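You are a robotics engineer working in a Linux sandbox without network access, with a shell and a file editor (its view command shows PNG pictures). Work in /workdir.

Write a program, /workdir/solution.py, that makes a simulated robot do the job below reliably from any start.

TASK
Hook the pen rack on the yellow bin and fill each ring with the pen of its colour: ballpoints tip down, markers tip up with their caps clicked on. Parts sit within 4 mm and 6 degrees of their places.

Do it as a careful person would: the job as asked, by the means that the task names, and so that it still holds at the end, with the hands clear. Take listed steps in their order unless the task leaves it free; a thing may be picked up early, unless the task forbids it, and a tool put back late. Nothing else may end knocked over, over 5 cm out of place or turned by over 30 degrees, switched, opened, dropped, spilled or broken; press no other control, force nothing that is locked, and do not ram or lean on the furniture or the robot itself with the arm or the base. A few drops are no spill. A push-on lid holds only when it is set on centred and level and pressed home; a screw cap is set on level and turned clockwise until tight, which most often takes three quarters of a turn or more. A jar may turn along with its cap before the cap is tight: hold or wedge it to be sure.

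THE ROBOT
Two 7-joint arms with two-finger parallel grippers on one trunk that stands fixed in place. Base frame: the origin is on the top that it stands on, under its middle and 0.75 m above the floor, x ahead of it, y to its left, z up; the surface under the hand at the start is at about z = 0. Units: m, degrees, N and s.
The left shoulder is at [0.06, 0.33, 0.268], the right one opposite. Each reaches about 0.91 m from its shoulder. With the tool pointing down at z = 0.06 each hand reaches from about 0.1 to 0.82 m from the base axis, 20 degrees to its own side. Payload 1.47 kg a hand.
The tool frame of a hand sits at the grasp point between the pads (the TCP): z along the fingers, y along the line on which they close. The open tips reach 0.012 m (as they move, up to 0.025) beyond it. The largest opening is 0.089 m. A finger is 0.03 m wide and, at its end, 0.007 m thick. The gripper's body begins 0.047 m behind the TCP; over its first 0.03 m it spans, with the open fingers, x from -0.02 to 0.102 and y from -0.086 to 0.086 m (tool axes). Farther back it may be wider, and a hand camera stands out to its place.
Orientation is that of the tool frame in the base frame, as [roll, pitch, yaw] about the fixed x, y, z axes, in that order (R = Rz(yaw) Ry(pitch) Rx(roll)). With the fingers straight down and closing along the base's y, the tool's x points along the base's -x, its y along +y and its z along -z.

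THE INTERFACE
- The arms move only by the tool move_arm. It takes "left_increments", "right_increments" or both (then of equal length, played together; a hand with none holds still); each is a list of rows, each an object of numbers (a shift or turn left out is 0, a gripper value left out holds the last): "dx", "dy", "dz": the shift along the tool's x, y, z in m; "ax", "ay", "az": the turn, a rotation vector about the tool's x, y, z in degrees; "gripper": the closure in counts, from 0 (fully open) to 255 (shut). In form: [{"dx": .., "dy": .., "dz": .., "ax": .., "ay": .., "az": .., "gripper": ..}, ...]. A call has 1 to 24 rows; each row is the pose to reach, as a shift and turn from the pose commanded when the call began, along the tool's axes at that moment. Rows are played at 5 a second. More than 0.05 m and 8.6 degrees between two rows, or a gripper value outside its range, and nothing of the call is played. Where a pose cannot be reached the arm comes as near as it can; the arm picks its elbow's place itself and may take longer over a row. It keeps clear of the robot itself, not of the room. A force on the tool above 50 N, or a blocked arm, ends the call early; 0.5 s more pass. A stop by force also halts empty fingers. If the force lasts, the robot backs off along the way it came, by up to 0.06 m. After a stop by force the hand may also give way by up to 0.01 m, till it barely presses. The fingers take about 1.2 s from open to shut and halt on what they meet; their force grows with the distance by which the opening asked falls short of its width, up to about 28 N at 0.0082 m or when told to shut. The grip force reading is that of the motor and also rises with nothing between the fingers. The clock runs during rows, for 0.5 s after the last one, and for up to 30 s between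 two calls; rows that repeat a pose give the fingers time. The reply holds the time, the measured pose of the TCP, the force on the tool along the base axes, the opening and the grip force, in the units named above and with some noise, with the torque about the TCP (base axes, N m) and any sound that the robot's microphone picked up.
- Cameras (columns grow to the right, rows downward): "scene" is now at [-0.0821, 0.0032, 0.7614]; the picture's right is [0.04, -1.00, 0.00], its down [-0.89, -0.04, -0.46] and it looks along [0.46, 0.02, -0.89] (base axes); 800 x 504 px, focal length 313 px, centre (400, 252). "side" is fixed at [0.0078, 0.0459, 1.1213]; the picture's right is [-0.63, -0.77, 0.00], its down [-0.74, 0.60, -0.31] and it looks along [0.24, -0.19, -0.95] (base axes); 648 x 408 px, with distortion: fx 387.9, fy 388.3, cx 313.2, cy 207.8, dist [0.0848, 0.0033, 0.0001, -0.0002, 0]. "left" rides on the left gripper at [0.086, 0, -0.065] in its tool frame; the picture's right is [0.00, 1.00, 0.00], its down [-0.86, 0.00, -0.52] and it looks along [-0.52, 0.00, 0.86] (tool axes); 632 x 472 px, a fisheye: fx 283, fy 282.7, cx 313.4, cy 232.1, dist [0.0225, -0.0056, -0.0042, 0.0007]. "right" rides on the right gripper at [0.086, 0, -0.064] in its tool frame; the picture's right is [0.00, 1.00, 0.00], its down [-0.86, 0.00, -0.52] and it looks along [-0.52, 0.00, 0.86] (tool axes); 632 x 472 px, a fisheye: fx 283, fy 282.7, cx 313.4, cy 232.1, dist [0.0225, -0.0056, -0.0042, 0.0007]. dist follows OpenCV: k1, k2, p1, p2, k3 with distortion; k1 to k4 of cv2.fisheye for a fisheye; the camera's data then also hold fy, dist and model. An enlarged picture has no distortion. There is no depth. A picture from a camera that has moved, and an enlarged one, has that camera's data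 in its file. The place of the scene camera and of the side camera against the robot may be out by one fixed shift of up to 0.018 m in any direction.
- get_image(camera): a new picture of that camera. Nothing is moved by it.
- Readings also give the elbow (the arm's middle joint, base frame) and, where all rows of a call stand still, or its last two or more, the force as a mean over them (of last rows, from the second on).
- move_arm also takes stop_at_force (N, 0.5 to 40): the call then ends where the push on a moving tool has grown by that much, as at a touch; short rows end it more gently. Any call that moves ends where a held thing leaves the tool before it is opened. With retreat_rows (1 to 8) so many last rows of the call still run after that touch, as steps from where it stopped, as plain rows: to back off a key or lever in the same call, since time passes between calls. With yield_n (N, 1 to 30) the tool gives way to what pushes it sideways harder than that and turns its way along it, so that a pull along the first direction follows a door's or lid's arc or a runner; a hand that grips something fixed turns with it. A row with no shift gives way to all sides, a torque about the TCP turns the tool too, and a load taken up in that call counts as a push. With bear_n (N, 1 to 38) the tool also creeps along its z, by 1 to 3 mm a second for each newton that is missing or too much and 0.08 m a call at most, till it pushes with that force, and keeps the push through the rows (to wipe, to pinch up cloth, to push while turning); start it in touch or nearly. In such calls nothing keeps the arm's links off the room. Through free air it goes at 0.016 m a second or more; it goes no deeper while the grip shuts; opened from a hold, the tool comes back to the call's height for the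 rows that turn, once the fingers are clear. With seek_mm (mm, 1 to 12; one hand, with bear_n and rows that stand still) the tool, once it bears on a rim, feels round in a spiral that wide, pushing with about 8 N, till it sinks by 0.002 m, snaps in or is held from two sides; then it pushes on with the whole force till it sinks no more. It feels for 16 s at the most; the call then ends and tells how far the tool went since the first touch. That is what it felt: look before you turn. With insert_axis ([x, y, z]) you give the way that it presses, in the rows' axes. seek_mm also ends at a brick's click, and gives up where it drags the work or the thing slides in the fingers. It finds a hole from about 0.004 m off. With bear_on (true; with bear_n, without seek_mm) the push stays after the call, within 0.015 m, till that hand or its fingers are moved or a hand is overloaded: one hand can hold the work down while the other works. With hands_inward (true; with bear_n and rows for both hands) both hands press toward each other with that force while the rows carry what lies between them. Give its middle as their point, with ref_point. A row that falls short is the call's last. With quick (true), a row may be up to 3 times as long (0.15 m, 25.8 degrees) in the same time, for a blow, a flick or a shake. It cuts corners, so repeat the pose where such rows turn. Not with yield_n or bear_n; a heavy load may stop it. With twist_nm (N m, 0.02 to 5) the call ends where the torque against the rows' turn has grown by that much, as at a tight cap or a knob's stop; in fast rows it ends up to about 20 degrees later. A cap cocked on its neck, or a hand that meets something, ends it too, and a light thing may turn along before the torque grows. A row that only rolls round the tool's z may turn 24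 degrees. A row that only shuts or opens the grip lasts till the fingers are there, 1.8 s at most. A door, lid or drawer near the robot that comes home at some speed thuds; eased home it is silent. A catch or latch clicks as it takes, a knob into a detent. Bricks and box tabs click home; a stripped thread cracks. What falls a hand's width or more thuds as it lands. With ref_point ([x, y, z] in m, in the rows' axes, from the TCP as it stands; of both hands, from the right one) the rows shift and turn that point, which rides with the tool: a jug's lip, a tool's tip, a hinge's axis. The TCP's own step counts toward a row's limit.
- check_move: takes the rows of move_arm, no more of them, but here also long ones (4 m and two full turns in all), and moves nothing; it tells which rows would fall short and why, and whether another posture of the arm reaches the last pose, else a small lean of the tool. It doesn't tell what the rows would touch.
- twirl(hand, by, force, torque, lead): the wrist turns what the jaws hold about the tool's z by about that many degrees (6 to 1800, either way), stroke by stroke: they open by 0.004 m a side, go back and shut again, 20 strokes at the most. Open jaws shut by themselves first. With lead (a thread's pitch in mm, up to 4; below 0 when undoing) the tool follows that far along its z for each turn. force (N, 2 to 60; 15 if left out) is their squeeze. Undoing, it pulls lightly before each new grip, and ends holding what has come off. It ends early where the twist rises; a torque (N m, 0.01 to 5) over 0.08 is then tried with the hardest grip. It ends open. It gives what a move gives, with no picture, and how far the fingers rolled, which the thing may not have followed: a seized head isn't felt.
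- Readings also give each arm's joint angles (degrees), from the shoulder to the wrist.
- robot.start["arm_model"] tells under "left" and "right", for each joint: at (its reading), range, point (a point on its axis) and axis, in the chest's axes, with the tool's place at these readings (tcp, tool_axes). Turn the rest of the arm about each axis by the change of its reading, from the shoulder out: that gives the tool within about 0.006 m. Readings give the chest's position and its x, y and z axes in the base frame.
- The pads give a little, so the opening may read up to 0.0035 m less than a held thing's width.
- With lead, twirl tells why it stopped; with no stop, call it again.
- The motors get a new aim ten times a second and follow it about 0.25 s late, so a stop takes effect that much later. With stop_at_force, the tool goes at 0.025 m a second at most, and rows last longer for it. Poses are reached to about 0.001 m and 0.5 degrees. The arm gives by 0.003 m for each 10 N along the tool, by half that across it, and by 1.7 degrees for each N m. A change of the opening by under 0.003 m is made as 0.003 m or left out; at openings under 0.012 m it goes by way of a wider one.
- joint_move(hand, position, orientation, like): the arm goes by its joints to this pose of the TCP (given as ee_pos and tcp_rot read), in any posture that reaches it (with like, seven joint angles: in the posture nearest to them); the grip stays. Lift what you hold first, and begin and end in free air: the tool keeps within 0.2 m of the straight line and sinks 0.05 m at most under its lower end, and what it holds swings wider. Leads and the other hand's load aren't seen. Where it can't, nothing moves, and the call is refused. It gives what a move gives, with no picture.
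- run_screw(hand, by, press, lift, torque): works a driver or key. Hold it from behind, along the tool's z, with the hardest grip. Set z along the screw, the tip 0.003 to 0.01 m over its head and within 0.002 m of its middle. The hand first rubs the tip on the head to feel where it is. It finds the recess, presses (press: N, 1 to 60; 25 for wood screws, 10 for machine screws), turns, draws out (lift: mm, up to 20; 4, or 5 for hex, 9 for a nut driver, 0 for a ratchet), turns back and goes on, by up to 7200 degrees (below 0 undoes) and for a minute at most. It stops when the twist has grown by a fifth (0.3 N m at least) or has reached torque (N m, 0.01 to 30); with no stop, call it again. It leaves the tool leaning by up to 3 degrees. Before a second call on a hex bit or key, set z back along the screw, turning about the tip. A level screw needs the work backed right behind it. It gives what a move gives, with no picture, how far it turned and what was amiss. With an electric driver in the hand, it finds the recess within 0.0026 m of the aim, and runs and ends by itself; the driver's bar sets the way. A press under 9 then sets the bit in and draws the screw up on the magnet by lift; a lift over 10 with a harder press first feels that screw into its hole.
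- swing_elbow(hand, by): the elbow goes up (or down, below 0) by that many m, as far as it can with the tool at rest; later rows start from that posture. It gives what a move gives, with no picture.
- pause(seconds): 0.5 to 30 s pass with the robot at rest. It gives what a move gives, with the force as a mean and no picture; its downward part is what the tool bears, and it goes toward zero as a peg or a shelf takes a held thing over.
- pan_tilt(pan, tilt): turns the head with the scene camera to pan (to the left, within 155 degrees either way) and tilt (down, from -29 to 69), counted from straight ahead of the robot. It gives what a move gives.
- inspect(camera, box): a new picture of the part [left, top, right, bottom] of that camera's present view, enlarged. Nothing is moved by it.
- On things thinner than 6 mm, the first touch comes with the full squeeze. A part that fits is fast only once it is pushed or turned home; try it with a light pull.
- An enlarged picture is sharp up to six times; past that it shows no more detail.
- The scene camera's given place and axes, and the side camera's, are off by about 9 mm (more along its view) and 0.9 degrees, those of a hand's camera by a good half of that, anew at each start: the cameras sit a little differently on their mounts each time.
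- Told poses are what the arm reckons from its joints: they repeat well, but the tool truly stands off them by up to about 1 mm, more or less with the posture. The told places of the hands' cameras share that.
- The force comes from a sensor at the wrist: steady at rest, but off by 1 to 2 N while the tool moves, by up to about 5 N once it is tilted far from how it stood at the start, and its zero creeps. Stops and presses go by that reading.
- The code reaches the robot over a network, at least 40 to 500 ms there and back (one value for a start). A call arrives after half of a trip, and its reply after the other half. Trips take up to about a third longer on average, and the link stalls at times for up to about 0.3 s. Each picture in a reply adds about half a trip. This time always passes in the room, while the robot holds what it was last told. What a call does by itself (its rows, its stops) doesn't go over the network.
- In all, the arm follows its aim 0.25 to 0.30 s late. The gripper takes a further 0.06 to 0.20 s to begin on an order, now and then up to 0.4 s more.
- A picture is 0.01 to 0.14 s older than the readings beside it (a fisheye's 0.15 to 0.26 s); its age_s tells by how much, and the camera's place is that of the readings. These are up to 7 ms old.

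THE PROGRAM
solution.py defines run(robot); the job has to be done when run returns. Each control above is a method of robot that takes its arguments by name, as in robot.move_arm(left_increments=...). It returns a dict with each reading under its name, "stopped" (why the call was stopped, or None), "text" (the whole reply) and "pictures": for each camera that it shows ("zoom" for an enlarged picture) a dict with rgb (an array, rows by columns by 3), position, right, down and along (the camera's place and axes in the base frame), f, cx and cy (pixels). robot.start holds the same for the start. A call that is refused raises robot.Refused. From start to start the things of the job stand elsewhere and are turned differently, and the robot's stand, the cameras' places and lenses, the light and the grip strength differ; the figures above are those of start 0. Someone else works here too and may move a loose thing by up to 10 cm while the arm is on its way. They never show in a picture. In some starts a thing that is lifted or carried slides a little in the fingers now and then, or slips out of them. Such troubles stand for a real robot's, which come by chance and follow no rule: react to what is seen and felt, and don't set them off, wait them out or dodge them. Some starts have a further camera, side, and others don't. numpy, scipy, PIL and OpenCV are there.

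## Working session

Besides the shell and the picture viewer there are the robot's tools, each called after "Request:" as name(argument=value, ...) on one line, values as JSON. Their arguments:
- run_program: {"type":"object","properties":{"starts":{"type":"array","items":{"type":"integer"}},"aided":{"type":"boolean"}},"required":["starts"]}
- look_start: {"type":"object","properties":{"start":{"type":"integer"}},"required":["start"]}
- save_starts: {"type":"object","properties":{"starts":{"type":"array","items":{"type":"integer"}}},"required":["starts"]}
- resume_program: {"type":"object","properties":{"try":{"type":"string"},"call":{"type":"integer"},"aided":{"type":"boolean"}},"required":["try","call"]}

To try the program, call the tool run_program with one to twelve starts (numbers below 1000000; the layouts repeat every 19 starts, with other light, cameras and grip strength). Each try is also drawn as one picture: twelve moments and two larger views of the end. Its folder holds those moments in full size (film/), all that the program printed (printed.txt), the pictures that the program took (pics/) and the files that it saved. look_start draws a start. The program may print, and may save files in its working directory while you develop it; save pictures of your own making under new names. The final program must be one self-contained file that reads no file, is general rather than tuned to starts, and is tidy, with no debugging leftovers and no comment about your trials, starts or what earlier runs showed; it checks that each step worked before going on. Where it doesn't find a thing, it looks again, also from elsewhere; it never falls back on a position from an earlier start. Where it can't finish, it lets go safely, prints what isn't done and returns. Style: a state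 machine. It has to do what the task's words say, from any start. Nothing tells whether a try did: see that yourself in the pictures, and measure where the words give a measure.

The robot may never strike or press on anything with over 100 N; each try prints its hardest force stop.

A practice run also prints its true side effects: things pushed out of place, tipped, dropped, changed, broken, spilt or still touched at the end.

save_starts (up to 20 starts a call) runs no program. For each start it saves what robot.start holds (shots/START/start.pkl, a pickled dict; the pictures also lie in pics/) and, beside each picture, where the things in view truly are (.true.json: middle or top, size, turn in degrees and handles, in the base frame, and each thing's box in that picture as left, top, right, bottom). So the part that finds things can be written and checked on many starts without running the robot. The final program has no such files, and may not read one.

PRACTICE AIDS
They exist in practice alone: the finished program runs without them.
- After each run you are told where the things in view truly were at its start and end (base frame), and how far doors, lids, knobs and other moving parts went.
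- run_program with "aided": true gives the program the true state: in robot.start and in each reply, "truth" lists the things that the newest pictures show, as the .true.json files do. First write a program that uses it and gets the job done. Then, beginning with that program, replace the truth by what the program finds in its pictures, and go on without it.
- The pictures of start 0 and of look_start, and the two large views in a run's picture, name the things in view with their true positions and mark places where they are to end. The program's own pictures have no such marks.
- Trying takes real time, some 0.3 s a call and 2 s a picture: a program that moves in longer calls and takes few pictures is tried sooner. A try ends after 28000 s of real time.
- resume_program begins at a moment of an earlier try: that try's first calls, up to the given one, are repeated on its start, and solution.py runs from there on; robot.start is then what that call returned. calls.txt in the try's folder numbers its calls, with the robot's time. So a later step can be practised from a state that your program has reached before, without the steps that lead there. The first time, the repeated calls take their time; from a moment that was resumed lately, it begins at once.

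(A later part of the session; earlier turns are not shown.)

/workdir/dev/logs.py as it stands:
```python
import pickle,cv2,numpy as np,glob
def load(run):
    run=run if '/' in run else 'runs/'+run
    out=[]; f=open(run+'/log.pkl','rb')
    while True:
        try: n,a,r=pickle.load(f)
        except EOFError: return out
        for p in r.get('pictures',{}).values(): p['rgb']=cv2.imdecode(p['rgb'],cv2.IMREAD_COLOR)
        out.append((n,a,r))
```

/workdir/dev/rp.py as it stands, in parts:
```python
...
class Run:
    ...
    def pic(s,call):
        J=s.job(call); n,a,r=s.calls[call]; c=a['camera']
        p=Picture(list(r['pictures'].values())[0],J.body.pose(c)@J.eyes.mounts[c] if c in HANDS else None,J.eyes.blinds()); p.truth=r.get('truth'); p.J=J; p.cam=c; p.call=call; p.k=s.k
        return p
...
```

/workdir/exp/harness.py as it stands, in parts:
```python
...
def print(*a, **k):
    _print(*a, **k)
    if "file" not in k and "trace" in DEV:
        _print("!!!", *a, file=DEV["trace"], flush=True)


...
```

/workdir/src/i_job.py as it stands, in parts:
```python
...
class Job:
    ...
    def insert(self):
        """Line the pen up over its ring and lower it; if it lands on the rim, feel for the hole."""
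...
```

```bash
cd /workdir; cat dev/rp.py dev/tr.sh; ls runs | tail -12; W=200 dev/tr.sh 027_start8 | grep -n -A14 "insert red\|insert blue" | head -80
```

```text
import sys,glob; sys.path.insert(0,'dev')
from lib import *
_h=open('exp/harness.py').read(); exec(_h[:_h.index('def trace(')])
def overlay(p,items,pad=15,size=520,gain=1.2,around=None,dot=1):
    """items: list of (points, frame, colour)"""
    pxs=[(p.project(carry(F,pts[:,:3])),p.shows(carry(F,pts[:,:3])),c) for pts,F,c in items]
    al=np.vstack([q[p.frames(carry(F,pts[:,:3]))] for (q,_,_),(pts,F,c) in zip(pxs,items)]) if around is None else p.project(around)
    if around is False or not len(al): al=np.array([[0,0],[2000,2000]])
    lo=np.maximum(al.min(0)-pad,0).astype(int); hi=np.minimum(al.max(0)+pad,p.data['rgb'].shape[1::-1]).astype(int)
    im=bright(p.data['rgb'][lo[1]:hi[1],lo[0]:hi[0]],gain,0.8); s=size/max(im.shape[:2]); im=cv2.resize(im,None,fx=s,fy=s,interpolation=cv2.INTER_CUBIC)
    for px,sh,c in pxs:
        for q,v in zip(px,sh): cv2.circle(im,tuple(np.rint(((q-lo+0.5)*s-0.5)*8).astype(int).clip(-30000,30000)),int(dot*8),c if v else (90,90,90),-1,cv2.LINE_AA,3)
    return im
MAG,GRN,CYA=(255,0,255),(0,255,0),(255,255,0)
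class Run:
    def __init__(s,name):
        s.name=os.path.basename(glob.glob(f'runs/{name}*')[0]); s.k=int(s.name.split('start')[-1].split('_')[0]); s.L=load(s.name); s.start=s.L[0][2]
        s.calls={r.get('n',-1):(n,a,r) for n,a,r in s.L}; s.S=[]; f=open(f'runs/{s.name}/states.pkl','rb')
        s.mounts=None
        while True:
            try: s.S.append(pickle.load(f))
            except EOFError: break
    def recal(s):
        st=pickle.load(open(f'shots/{s.k}/start.pkl','rb')) if s.start['pictures']['left']['rgb'].max()==0 else s.start; E=Eyes(None)
        for h in HANDS: E.calibrate(h,st['pictures'][h])
        s.mounts=E.mounts; return s
    def reading(s,call):
        while 'left_ee_pos' not in s.calls.get(call,(0,0,{}))[2]: call-=1
        return s.calls[call][2]
    def job(s,call,after=False):
        st=[x for x in s.S if x[0]>=call][0] if after else [x for x in s.S if x[0]<call or x is s.S[0]][-1]
        J=Job(Fake(s.start)); restore(J,st[2]); J.body.reading=s.reading(call); J.state=st[1]
        if s.mounts: J.eyes.mounts=s.mounts
        return J
    def pic(s,call):
        J=s.job(call); n,a,r=s.calls[call]; c=a['camera']
        p=Picture(list(r['pictures'].values())[0],J.body.pose(c)@J.eyes.mounts[c] if c in HANDS else None,J.eyes.blinds()); p.truth=r.get('truth'); p.J=J; p.cam=c; p.call=call; p.k=s.k
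        return p
    def pics(s,state=None,name=None):
        out=[]
        for c,(n,a,r) in s.calls.items():
            if n in('get_image','inspect') and r.get('pictures'):
                st=[x for x in s.S if x[0]<c or x is s.S[0]][-1]; th=st[2]['job']['thing']
                if (state is None or st[1] in state.split()) and (name is None or (th and th[1] in name.split(','))): out.append(c)
        return out
def outl(p,thing,F): return thing.outline(carry(inverse(F),p.eye))
#!/bin/bash
grep -v " swing " runs/$1*/trace.txt | sed -e 's/: the force on the tool changed by.*//' -e 's/  */ /g' -e 's/(worth=[^)]*)//' | cut -c1-${W:-170} | awk -v a=${2:-0} -v b=${3:-99999} '{n=($1=="---")?$2:($1=="!!!"?n:$1)} n>=a&&n<=b'
018_start1
019_start2
020_start2
021_start2
022_start2
023_start2
024_start1
025_start1
026_start7
026_start8
027_start7
027_start8
208:--- 260 t=391 real=688 insert red left
209- 262 rack <[382.8 369.4 114. ] rv[ 0. 0. -89.5] yaw-89.5> 0.6900 0.8030
210- 262 hold <[ 0. -0.1 -0. ] rv[ 0. -0. 0.2] yaw0.2> 0.6215
211- 267 rack <[382.9 368.2 114. ] rv[ 0. 0. -89.4] yaw-89.4> 0.8333 0.8939
212- 270 stopped stopped in row 9 (left hand)
213- 270 depth [0.0005 0.0001 0.0149]
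214- 271 depth after seek [ 0.0007 -0.001 0.0395]
215---- 271 t=424 real=771 let_go red left
216---- 275 t=428 real=779 check red left
217- 277 rack <[383.9 369.9 114. ] rv[ -0. -0. -90.1] yaw-90.1> 0.7258 0.6781
218- 277 check <[ 1.1 0.1 -1.3] rv[ 0. -4.4 0.6] yaw0.6> 0.7325
219---- 277 t=429 real=782 choose red left
220---- 277 t=429 real=782 find white left
221---- 277 t=429 real=782 approach white left
222- 277 sighting <[170.3 244.6 5.2] rv[ 0. 0. 72.] yaw72.0> 0.9936 (np.float64(5.0118848048359474), 'left', (0, 16))
--
313:--- 363 t=550 real=953 insert blue left
314- 365 rack <[384.2 369.3 114. ] rv[ 0. 0. -90.] yaw-90.0> 0.6267 0.7500
315- 365 hold <[-0. -0.1 0. ] rv[ 0.1 -0. 0.3] yaw0.3> 0.5754
316- 370 rack <[384. 368.6 114. ] rv[ 0. 0. -90.] yaw-90.0> 0.7518 1.0000
317- 373 stopped stopped in row 17 (left hand)
318- 373 depth [-0.0001 -0.0002 0.0392]
319---- 373 t=561 real=973 let_go blue left
320---- 377 t=566 real=979 check blue left
321- 379 rack <[384.7 369.1 114. ] rv[ 0. 0. -89.9] yaw-89.9> 0.7208 0.6973
322- 379 check <[ 1.8 -0.3 -2. ] rv[ 0. -5.2 1.6] yaw1.6> 0.7436
323---- 379 t=567 real=982 choose blue left
324---- 379 t=567 real=982 find clear left
325---- 379 t=567 real=982 approach clear left
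326- 379 sighting <[267.4 403.9 5.2] rv[ 0. 0. -88.] yaw-88.0> 1.0251 []
327---- 379 t=567 real=982 nudge clear left
```

```bash
cd /workdir; python3 - <<'E'
import sys; sys.path.insert(0,'dev')
from rp import *
R=Run('027_start8'); p=R.pic(379)
for t in p.truth: print(t)
E
```

```text
{'name': 'pen rack', 'centre': [0.383, 0.378, 0.106], 'size': [0.117, 0.166, 0.076], 'yaw': -90.0, 'tilt': 0, 'foot_top_z': [0.068, 0.144]}
{'name': 'permanent marker', 'centre': [0.331, 0.399, 0.14], 'size': [0.017, 0.017, 0.136], 'yaw': -23.0, 'tilt': 0, 'foot_top_z': [0.072, 0.208]}
{'name': 'chart marker', 'centre': [0.366, 0.399, 0.14], 'size': [0.017, 0.017, 0.136], 'yaw': -106.0, 'tilt': 0, 'foot_top_z': [0.072, 0.208]}
{'name': 'chart marker', 'centre': [0.401, 0.399, 0.14], 'size': [0.017, 0.017, 0.136], 'yaw': -90.0, 'tilt': 0, 'foot_top_z': [0.072, 0.208]}
{'name': 'chart marker', 'centre': [0.437, 0.399, 0.14], 'size': [0.017, 0.017, 0.136], 'yaw': -59.0, 'tilt': 0, 'foot_top_z': [0.072, 0.208]}
{'name': 'ballpoint pen', 'centre': [0.333, 0.335, 0.137], 'size': [0.01, 0.013, 0.13], 'yaw': 97.0, 'tilt': 175, 'foot_top_z': [0.071, 0.202]}
{'name': 'ballpoint pen', 'centre': [0.191, 0.301, 0.005], 'size': [0.01, 0.013, 0.13], 'yaw': 165.0, 'tilt': 90, 'foot_top_z': [0.0, 0.01]}
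{'name': 'ballpoint pen', 'centre': [0.4, 0.335, 0.137], 'size': [0.01, 0.013, 0.13], 'yaw': 75.0, 'tilt': 175, 'foot_top_z': [0.071, 0.203]}
{'name': 'ballpoint pen', 'centre': [0.267, 0.337, 0.005], 'size': [0.01, 0.013, 0.13], 'yaw': 5.0, 'tilt': 90, 'foot_top_z': [0.0, 0.01]}
{'name': 'marker cap', 'centre': [0.366, 0.399, 0.194], 'size': [0.018, 0.018, 0.042], 'yaw': -92.0, 'tilt': 0, 'foot_top_z': [0.173, 0.215]}
{'name': 'marker cap', 'centre': [0.401, 0.399, 0.194], 'size': [0.018, 0.018, 0.042], 'yaw': -114.0, 'tilt': 0, 'foot_top_z': [0.173, 0.215]}
{'name': 'blue pen button', 'centre': [0.396, 0.33, 0.207], 'moves': 'slides', 'axis': [0.05, 0.08, -1.0], 'now': -0.0, 'shut_open': [0.0, 0.005]}
{'name': 'red pen button', 'centre': [0.333, 0.329, 0.207], 'moves': 'slides', 'axis': [-0.02, 0.09, -1.0], 'now': -0.0, 'shut_open': [0.0, 0.005]}
{'name': 'marker cap', 'centre': [0.332, 0.4, 0.194], 'size': [0.018, 0.021, 0.042], 'yaw': -23.0, 'tilt': 0, 'foot_top_z': [0.173, 0.215]}
{'name': 'parts bin', 'centre': [0.384, 0.313, 0.055], 'size': [0.238, 0.162, 0.11], 'yaw': -90.0, 'tilt': 0, 'foot_top_z': [0.0, 0.11]}
{'name': 'marker cap', 'centre': [0.436, 0.399, 0.194], 'size': [0.018, 0.018, 0.042], 'yaw': -59.0, 'tilt': 0, 'foot_top_z': [0.173, 0.215]}
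```

```bash
cd /workdir; timeout 100 python3 - <<'E'
import sys; sys.path.insert(0,'dev')
from rp import *
for run,a,b,nm in (('027_start8',266,278,'red'),('027_start8',370,380,'blue')):
  R=Run(run)
  for c in range(a,b):
    n,ar,r=R.calls[c]; T=r.get('truth') or []
    print(c,n,[ (t['centre'],t['axis']) for t in T if t['name']==nm+' pen button'], r.get('left_gripper_width'), r.get('left_contact_force'), r.get('left_ee_pos'), r.get('left_tcp_rot'))
E
```

```text
266 pause [([0.33, 0.339, 0.255], [0.0, 0.0, -1.0])] 0.0103 [-0.6, 0.5, 2.9] [0.3364, 0.3178, 0.1927] [-179.6, -80.9, 105.4]
267 inspect [([0.33, 0.339, 0.255], [0.0, 0.0, -1.0])] None None None None
268 move_arm [([0.331, 0.337, 0.252], [0.0, 0.0, -1.0])] 0.0103 [-0.4, 0.6, 2.8] [0.3365, 0.3164, 0.1898] [-179.7, -80.9, 105.4]
269 move_arm [([0.331, 0.337, 0.252], [0.0, 0.0, -1.0])] 0.0103 [-0.5, 0.3, 2.8] [0.3365, 0.3164, 0.1898] [-179.6, -80.9, 105.4]
270 move_arm [([0.331, 0.338, 0.232], [0.0, 0.0, -1.0])] 0.0103 [-0.6, 0.2, 3.1] [0.3365, 0.3163, 0.1696] [-179.7, -80.9, 105.5]
271 move_arm [([0.33, 0.338, 0.207], [0.0, 0.0, -1.0])] 0.0103 [0.8, 0.1, 7.9] [0.3361, 0.3173, 0.145] [178.5, -81.0, 107.6]
272 move_arm [([0.329, 0.339, 0.207], [0.0, 0.0, -1.0])] 0.0103 [0.9, 0.2, 3.6] [0.3355, 0.3177, 0.145] [178.2, -81.0, 107.4]
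273 move_arm [([0.33, 0.339, 0.207], [0.0, 0.0, -1.0])] 0.0156 [-0.6, 0.5, 3.1] [0.3355, 0.3177, 0.145] [178.4, -81.0, 107.3]
274 move_arm [([0.332, 0.329, 0.207], [-0.01, 0.09, -1.0])] 0.0156 [-0.3, 0.5, 2.8] [0.3409, 0.2967, 0.1589] [178.4, -80.9, 107.2]
275 move_arm [([0.332, 0.329, 0.207], [-0.01, 0.09, -1.0])] 0.0156 [-0.4, 0.6, 3.1] [0.3644, 0.2122, 0.2053] [178.5, -80.9, 107.1]
276 pause [([0.332, 0.329, 0.207], [-0.01, 0.09, -1.0])] 0.0156 [-0.7, 0.6, 3.1] [0.3644, 0.2124, 0.2051] [178.3, -81.0, 107.3]
277 inspect [([0.332, 0.329, 0.207], [-0.01, 0.09, -1.0])] None None None None
370 inspect [([0.402, 0.342, 0.254], [0.0, -0.02, -1.0])] None None None None
371 move_arm [([0.401, 0.341, 0.252], [0.0, -0.02, -1.0])] 0.0103 [0.1, 0.5, 2.6] [0.3957, 0.3171, 0.1892] [177.4, -80.9, 77.8]
372 move_arm [([0.401, 0.341, 0.252], [0.0, -0.02, -1.0])] 0.0103 [0.0, 0.5, 2.9] [0.3957, 0.3172, 0.1892] [177.4, -80.9, 77.8]
373 move_arm [([0.402, 0.341, 0.207], [0.0, -0.02, -1.0])] 0.0103 [0.3, 0.2, 4.2] [0.3959, 0.3174, 0.1449] [177.2, -80.9, 78.0]
374 move_arm [([0.401, 0.341, 0.207], [0.0, -0.02, -1.0])] 0.0103 [0.2, 0.1, 4.0] [0.3958, 0.3175, 0.1449] [177.2, -80.9, 78.0]
375 move_arm [([0.402, 0.342, 0.207], [0.0, -0.03, -1.0])] 0.0156 [0.3, 0.7, 2.9] [0.3958, 0.3175, 0.1449] [177.2, -80.9, 78.0]
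376 move_arm [([0.396, 0.33, 0.207], [0.05, 0.08, -1.0])] 0.0156 [0.0, 0.5, 3.0] [0.39, 0.296, 0.1593] [177.2, -80.9, 77.9]
377 move_arm [([0.396, 0.33, 0.207], [0.05, 0.08, -1.0])] 0.0156 [-0.1, 0.3, 2.9] [0.3672, 0.2105, 0.2055] [177.2, -80.9, 77.9]
378 pause [([0.396, 0.33, 0.207], [0.05, 0.08, -1.0])] 0.0156 [-0.1, 0.2, 3.0] [0.3675, 0.2109, 0.2053] [177.2, -80.9, 77.9]
379 inspect [([0.396, 0.33, 0.207], [0.05, 0.08, -1.0])] None None None None
```

```bash
cd /workdir; cat > exp/e_ball.py <<'E'
def EXPERIMENT(job):
    job.todo = ["rack", "red", "blue", "white"]
    job.run(job.survey)
E
python3 dev/build.py --exp exp/e_ball.py
```

```text
(no output)
```

Request:
run_program(starts=[3,4], aided=true)

```text
start 3: the program ran to its end; ended at 235 s after 133 calls; force stops 0; side effects: none; picture: runs/028_start3/film.png
truly, at the start (base frame, m): pen rack middle [0.454, 0.133, 0.038], turned -102.0 degrees; permanent marker middle [0.248, 0.108, 0.009], turned 6.0 degrees; chart marker middle [0.196, -0.233, 0.008], turned 172.0 degrees; chart marker middle [0.26, -0.298, 0.008], turned 178.0 degrees; chart marker middle [0.17, 0.228, 0.009], turned -80.0 degrees; ballpoint pen middle [0.298, 0.201, 0.005], turned -172.0 degrees; ballpoint pen middle [0.187, -0.046, 0.005], turned 176.0 degrees; ballpoint pen middle [0.427, 0.291, 0.005], turned -88.0 degrees; ballpoint pen middle [0.244, -0.109, 0.005], turned 2.0 degrees; marker cap middle [0.413, -0.281, 0.021], turned -5.0 degrees; marker cap middle [0.347, -0.246, 0.021], turned 115.0 degrees; mains module middle [0.41, -0.38, 0.023], turned -90.0 degrees; jack carrier middle [0.33, -0.38, 0.023], turned -90.0 degrees; jack carrier middle [0.41, -0.45, 0.023], turned -90.0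 degrees; fuse module middle [0.33, -0.45, 0.023], turned -90.0 degrees; blank module middle [0.25, -0.38, 0.023], turned -90.0 degrees
truly, at the end (base frame, m): pen rack middle [0.38, -0.016, 0.106], turned -89.0 degrees; permanent marker middle [0.248, 0.108, 0.009], turned 6.0 degrees; chart marker middle [0.196, -0.233, 0.008], turned 172.0 degrees; chart marker middle [0.26, -0.298, 0.008], turned 178.0 degrees; chart marker middle [0.17, 0.228, 0.009], turned -80.0 degrees; ballpoint pen middle [0.33, -0.06, 0.137], turned 91.0 degrees; ballpoint pen middle [0.365, -0.059, 0.137], turned 91.0 degrees; ballpoint pen middle [0.4, -0.059, 0.137], turned 93.0 degrees; ballpoint pen middle [0.244, -0.109, 0.005], turned 2.0 degrees; marker cap middle [0.413, -0.281, 0.021], turned -5.0 degrees; marker cap middle [0.347, -0.246, 0.021], turned 115.0 degrees
truly, parts that move: clear pen button slides from 0 (shut) to 5 (open) mm: -0 at the start, -0 to -0 on the way, -0 at the end; white pen button slides from 0 (shut) to 5 (open) mm: -0 at the start, -0 to -0 on the way, -0 at the end; cable box lid turns from 0 (shut) to 105 (open) degrees: -0 at the start, -0 to -0 on the way, -0 at the end; red pen button slides from 0 (shut) to 5 (open) mm: -0 at the start, -0 to -0 on the way, -0 at the end; blue pen button slides from 0 (shut) to 5 (open) mm: -0 at the start, -0 to -0 on the way, -0 at the end
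The rack is on the bin and all pens are in it.
sim 235 s, real 300 s, calls 133

start 4: the program ran to its end; ended at 260 s after 130 calls; force stops 0; side effects: none; picture: runs/028_start4/film.png
truly, at the start (base frame, m): pen rack middle [0.448, 0.149, 0.038], turned 117.0 degrees; permanent marker middle [0.242, 0.104, 0.009], turned 17.0 degrees; chart marker middle [0.27, -0.243, 0.008], turned -175.0 degrees; chart marker middle [0.257, -0.285, 0.008], turned -179.0 degrees; chart marker middle [0.204, 0.3, 0.009], turned -91.0 degrees; ballpoint pen middle [0.303, 0.232, 0.005], turned -171.0 degrees; ballpoint pen middle [0.2, -0.078, 0.005], turned -179.0 degrees; ballpoint pen middle [0.456, 0.308, 0.005], turned -87.0 degrees; ballpoint pen middle [0.241, -0.129, 0.005], turned 1.0 degrees; marker cap middle [0.474, -0.267, 0.021], turned 60.0 degrees; marker cap middle [0.488, -0.186, 0.021], turned 7.0 degrees; parts bin middle [0.381, -0.086, 0.055], turned -89.0 degrees; marker cap middle [0.258, 0.052, 0.01], turned 17.0 degrees; clear pen button middle [0.244, -0.199, 0.005], slid to -0.0 (shut 0.0, open 0.005); marker cap middle [0.203, 0.246, 0.009], turned -91.0 degrees; jack carrier middle [0.33, -0.38, 0.023], turned -90.0 degrees
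truly, at the end (base frame, m): pen rack middle [0.449, 0.151, 0.038], turned -108.0 degrees; permanent marker middle [0.242, 0.104, 0.009], turned 17.0 degrees; chart marker middle [0.27, -0.243, 0.008], turned -175.0 degrees; chart marker middle [0.257, -0.285, 0.008], turned -179.0 degrees; chart marker middle [0.204, 0.3, 0.009], turned -91.0 degrees; ballpoint pen middle [0.303, 0.232, 0.005], turned -171.0 degrees; ballpoint pen middle [0.2, -0.078, 0.005], turned -179.0 degrees; ballpoint pen middle [0.456, 0.308, 0.005], turned -87.0 degrees; ballpoint pen middle [0.241, -0.129, 0.005], turned 1.0 degrees; marker cap middle [0.474, -0.267, 0.021], turned 60.0 degrees; marker cap middle [0.488, -0.186, 0.021], turned 7.0 degrees
truly, parts that move: clear pen button slides from 0 (shut) to 5 (open) mm: -0 at the start, -0 to -0 on the way, -0 at the end; white pen button slides from 0 (shut) to 5 (open) mm: -0 at the start, -0 to -0 on the way, -0 at the end; cable box lid turns from 0 (shut) to 105 (open) degrees: -0 at the start, -0 to -0 on the way, -0 at the end; red pen button slides from 0 (shut) to 5 (open) mm: -0 at the start, -0 to -0 on the way, -0 at the end; blue pen button slides from 0 (shut) to 5 (open) mm: -0 at the start, -0 to -0 on the way, -0 at the end
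rack: the left hand stopped 55 mm and 0 degrees short
Not done: rack, red, blue, white.
sim 260 s, real 286 s, calls 130
```

```bash
cd /workdir; W=200 dev/tr.sh 028_start4 | head -120
```

```text
--- 0 t=0 real=0 survey None
--- 5 t=10 real=10 sweep None
 18 bin <[380.8 -87.1 0. ] rv[ 0. 0. -89.2] yaw-89.2> 0.9847
--- 18 t=29 real=36 choose right
--- 18 t=29 real=36 find rack right
--- 18 t=29 real=36 approach rack right
 18 sighting <[442.3 155.8 46. ] rv[ 0. 0. 116.] yaw116.0> 0.8957 (np.float64(12.287862494994108), 'right', 90)
--- 19 t=38 real=43 examine rack right
 23 rest <[443.7 157.9 46. ] rv[ 0. 0. 117.3] yaw117.3> 0.9688
 23 match 0.9854
 23 grip (kind=90 opening=0.0215 cost=0) <[ 0. 0. 35.] rv[127.3 127.3 0. ] yaw90.0>
--- 23 t=42 real=51 grasp rack right
--- 26 t=50 real=57 lift rack right
--- 27 t=52 real=60 bring rack right
 27 deliveries []
--- 27 t=52 real=60 set_down rack right
 28 set down <[452.4 141. 46. ] rv[ 0. 0. -62.7] yaw-62.7> 12.5278
 30 stopped stopped in row 16 (right hand)
--- 33 t=69 real=78 find rack right
--- 33 t=69 real=78 approach rack right
 33 sighting <[452.4 141. 46. ] rv[ 0. 0. -62.7] yaw-62.7> 1.0000 (np.float64(12.396631863060708), 'right', -90)
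--- 34 t=73 real=81 examine rack right
 38 rest <[451.4 142.3 46. ] rv[ 0. 0. -62.7] yaw-62.7> 0.9427
 38 match 0.9784
 38 grip (kind=-90 opening=0.0215 cost=0) <[ 0. 0. 35.] rv[ 127.3 -127.3 0. ] yaw-90.0>
--- 38 t=77 real=88 grasp rack right
--- 41 t=84 real=94 lift rack right
--- 42 t=86 real=97 bring rack right
 42 deliveries []
--- 42 t=86 real=97 set_down rack right
 43 set down <[452.4 141. 46. ] rv[ 0. 0. -62.7] yaw-62.7> 12.9709
 45 stopped stopped in row 16 (right hand)
--- 48 t=98 real=114 find rack right
--- 48 t=98 real=114 approach rack right
 48 sighting <[452.4 141. 46. ] rv[ 0. 0. -62.7] yaw-62.7> 1.0000 (np.float64(12.809283096335655), 'left', -90)
--- 52 t=108 real=122 examine rack left
 56 rest <[451.8 142.2 46. ] rv[ 0. 0. -62.3] yaw-62.3> 0.9531
 56 match 0.8724
 56 grip (kind=-90 opening=0.0215 cost=0) <[ 0. 0. 35.] rv[ 127.3 -127.3 0. ] yaw-90.0>
--- 56 t=112 real=129 grasp rack left
--- 59 t=120 real=134 lift rack left
 60 stopped stopped in row 5 (left hand): the held thing left the tool; the commanded pose is now the measured one
!!! rack: the left hand stopped 55 mm and 0 degrees short
--- 60 t=121 real=136 recover rack left
--- 62 t=124 real=139 find rack left
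 62 look at [0.45 0.15 0. ]
--- 65 t=127 real=144 find rack left
--- 65 t=127 real=144 approach rack left
 65 sighting <[459.1 135.2 46. ] rv[ 0. 0. -60.] yaw-60.0> 0.8644 (np.float64(12.259185769455847), 'left', 90)
--- 66 t=133 real=148 examine rack left
 70 rest <[461.4 134.4 46. ] rv[ 0. 0. -61.2] yaw-61.2> 0.9714
 70 match 0.8436
 70 grip (kind=90 opening=0.0215 cost=0) <[ 0. 0. 35.] rv[127.3 127.3 0. ] yaw90.0>
--- 70 t=137 real=155 grasp rack left
--- 73 t=144 real=161 lift rack left
--- 74 t=146 real=163 bring rack left
 74 deliveries []
--- 74 t=146 real=163 set_down rack left
 75 set down <[452.4 141. 46. ] rv[ 0. 0. -62.7] yaw-62.7> 17.2246
 77 stopped stopped in row 16 (left hand)
--- 80 t=158 real=175 find rack left
--- 80 t=158 real=175 approach rack left
 80 sighting <[452.4 141. 46. ] rv[ 0. 0. -62.7] yaw-62.7> 1.0000 (np.float64(17.211626728518198), 'left', -90)
--- 81 t=163 real=179 examine rack left
 85 rest <[451.7 142.3 46. ] rv[ 0. 0. -62.6] yaw-62.6> 0.9557
 85 match 0.8629
 85 grip (kind=-90 opening=0.0215 cost=0) <[ 0. 0. 35.] rv[ 127.3 -127.3 0. ] yaw-90.0>
--- 85 t=166 real=186 grasp rack left
--- 88 t=173 real=192 lift rack left
--- 89 t=175 real=194 bring rack left
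 89 deliveries []
--- 89 t=175 real=194 set_down rack left
 90 set down <[452.4 141. 46. ] rv[ 0. 0. -62.7] yaw-62.7> 27.2284
 92 stopped stopped in row 16 (left hand)
--- 95 t=188 real=207 find rack left
--- 95 t=188 real=207 approach rack left
 95 sighting <[452.4 141. 46. ] rv[ 0. 0. -62.7] yaw-62.7> 1.0000 (np.float64(27.216502691708417), 'left', 90)
--- 96 t=192 real=211 examine rack left
 100 rest <[452.3 140.8 46. ] rv[ 0. 0. -62.2] yaw-62.2> 0.9688
 100 match 0.8542
 100 grip (kind=90 opening=0.0215 cost=0) <[ 0. 0. 35.] rv[127.3 127.3 0. ] yaw90.0>
--- 100 t=196 real=219 grasp rack left
--- 103 t=203 real=226 lift rack left
--- 104 t=205 real=229 bring rack left
 104 deliveries []
--- 104 t=205 real=229 set_down rack left
 105 set down <[445.1 140.4 46. ] rv[ -0. -0. -107.7] yaw-107.7> 28.0498
 107 stopped stopped in row 17 (left hand)
--- 110 t=219 real=246 find rack left
--- 110 t=219 real=246 approach rack left
 110 sighting <[445.1 140.4 46. ] rv[ -0. -0. -107.7] yaw-107.7> 1.0000 (np.float64(27.986533849771995), 'right', -90)
--- 114 t=228 real=255 examine rack right
 118 rest <[445.6 141.2 46. ] rv[ -0. -0. -107.6] yaw-107.6> 0.9688
 118 match 0.9967
 118 grip (kind=-90 opening=0.0215 cost=0) <[ 0. 0. 35.] rv[ 127.3 -127.3 0. ] yaw-90.0>
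--- 118 t=232 real=260 grasp rack right
--- 121 t=240 real=267 lift rack right
--- 122 t=242 real=270 bring rack right
 122 deliveries []
--- 122 t=242 real=270 set_down rack right
 123 set down <[445.1 140.4 46. ] rv[ -0. -0. -107.7] yaw-107.7> 27.4941
 125 stopped stopped in row 16 (right hand)
--- 128 t=255 real=282 give_up rack right
--- 128 t=255 real=282 choose rack right
--- 128 t=255 real=282 finish right
--- 130 t=260 real=286 report right
!!! Not done: rack, red, blue, white.
!!! sim 260 s, real 286 s, calls 130
```

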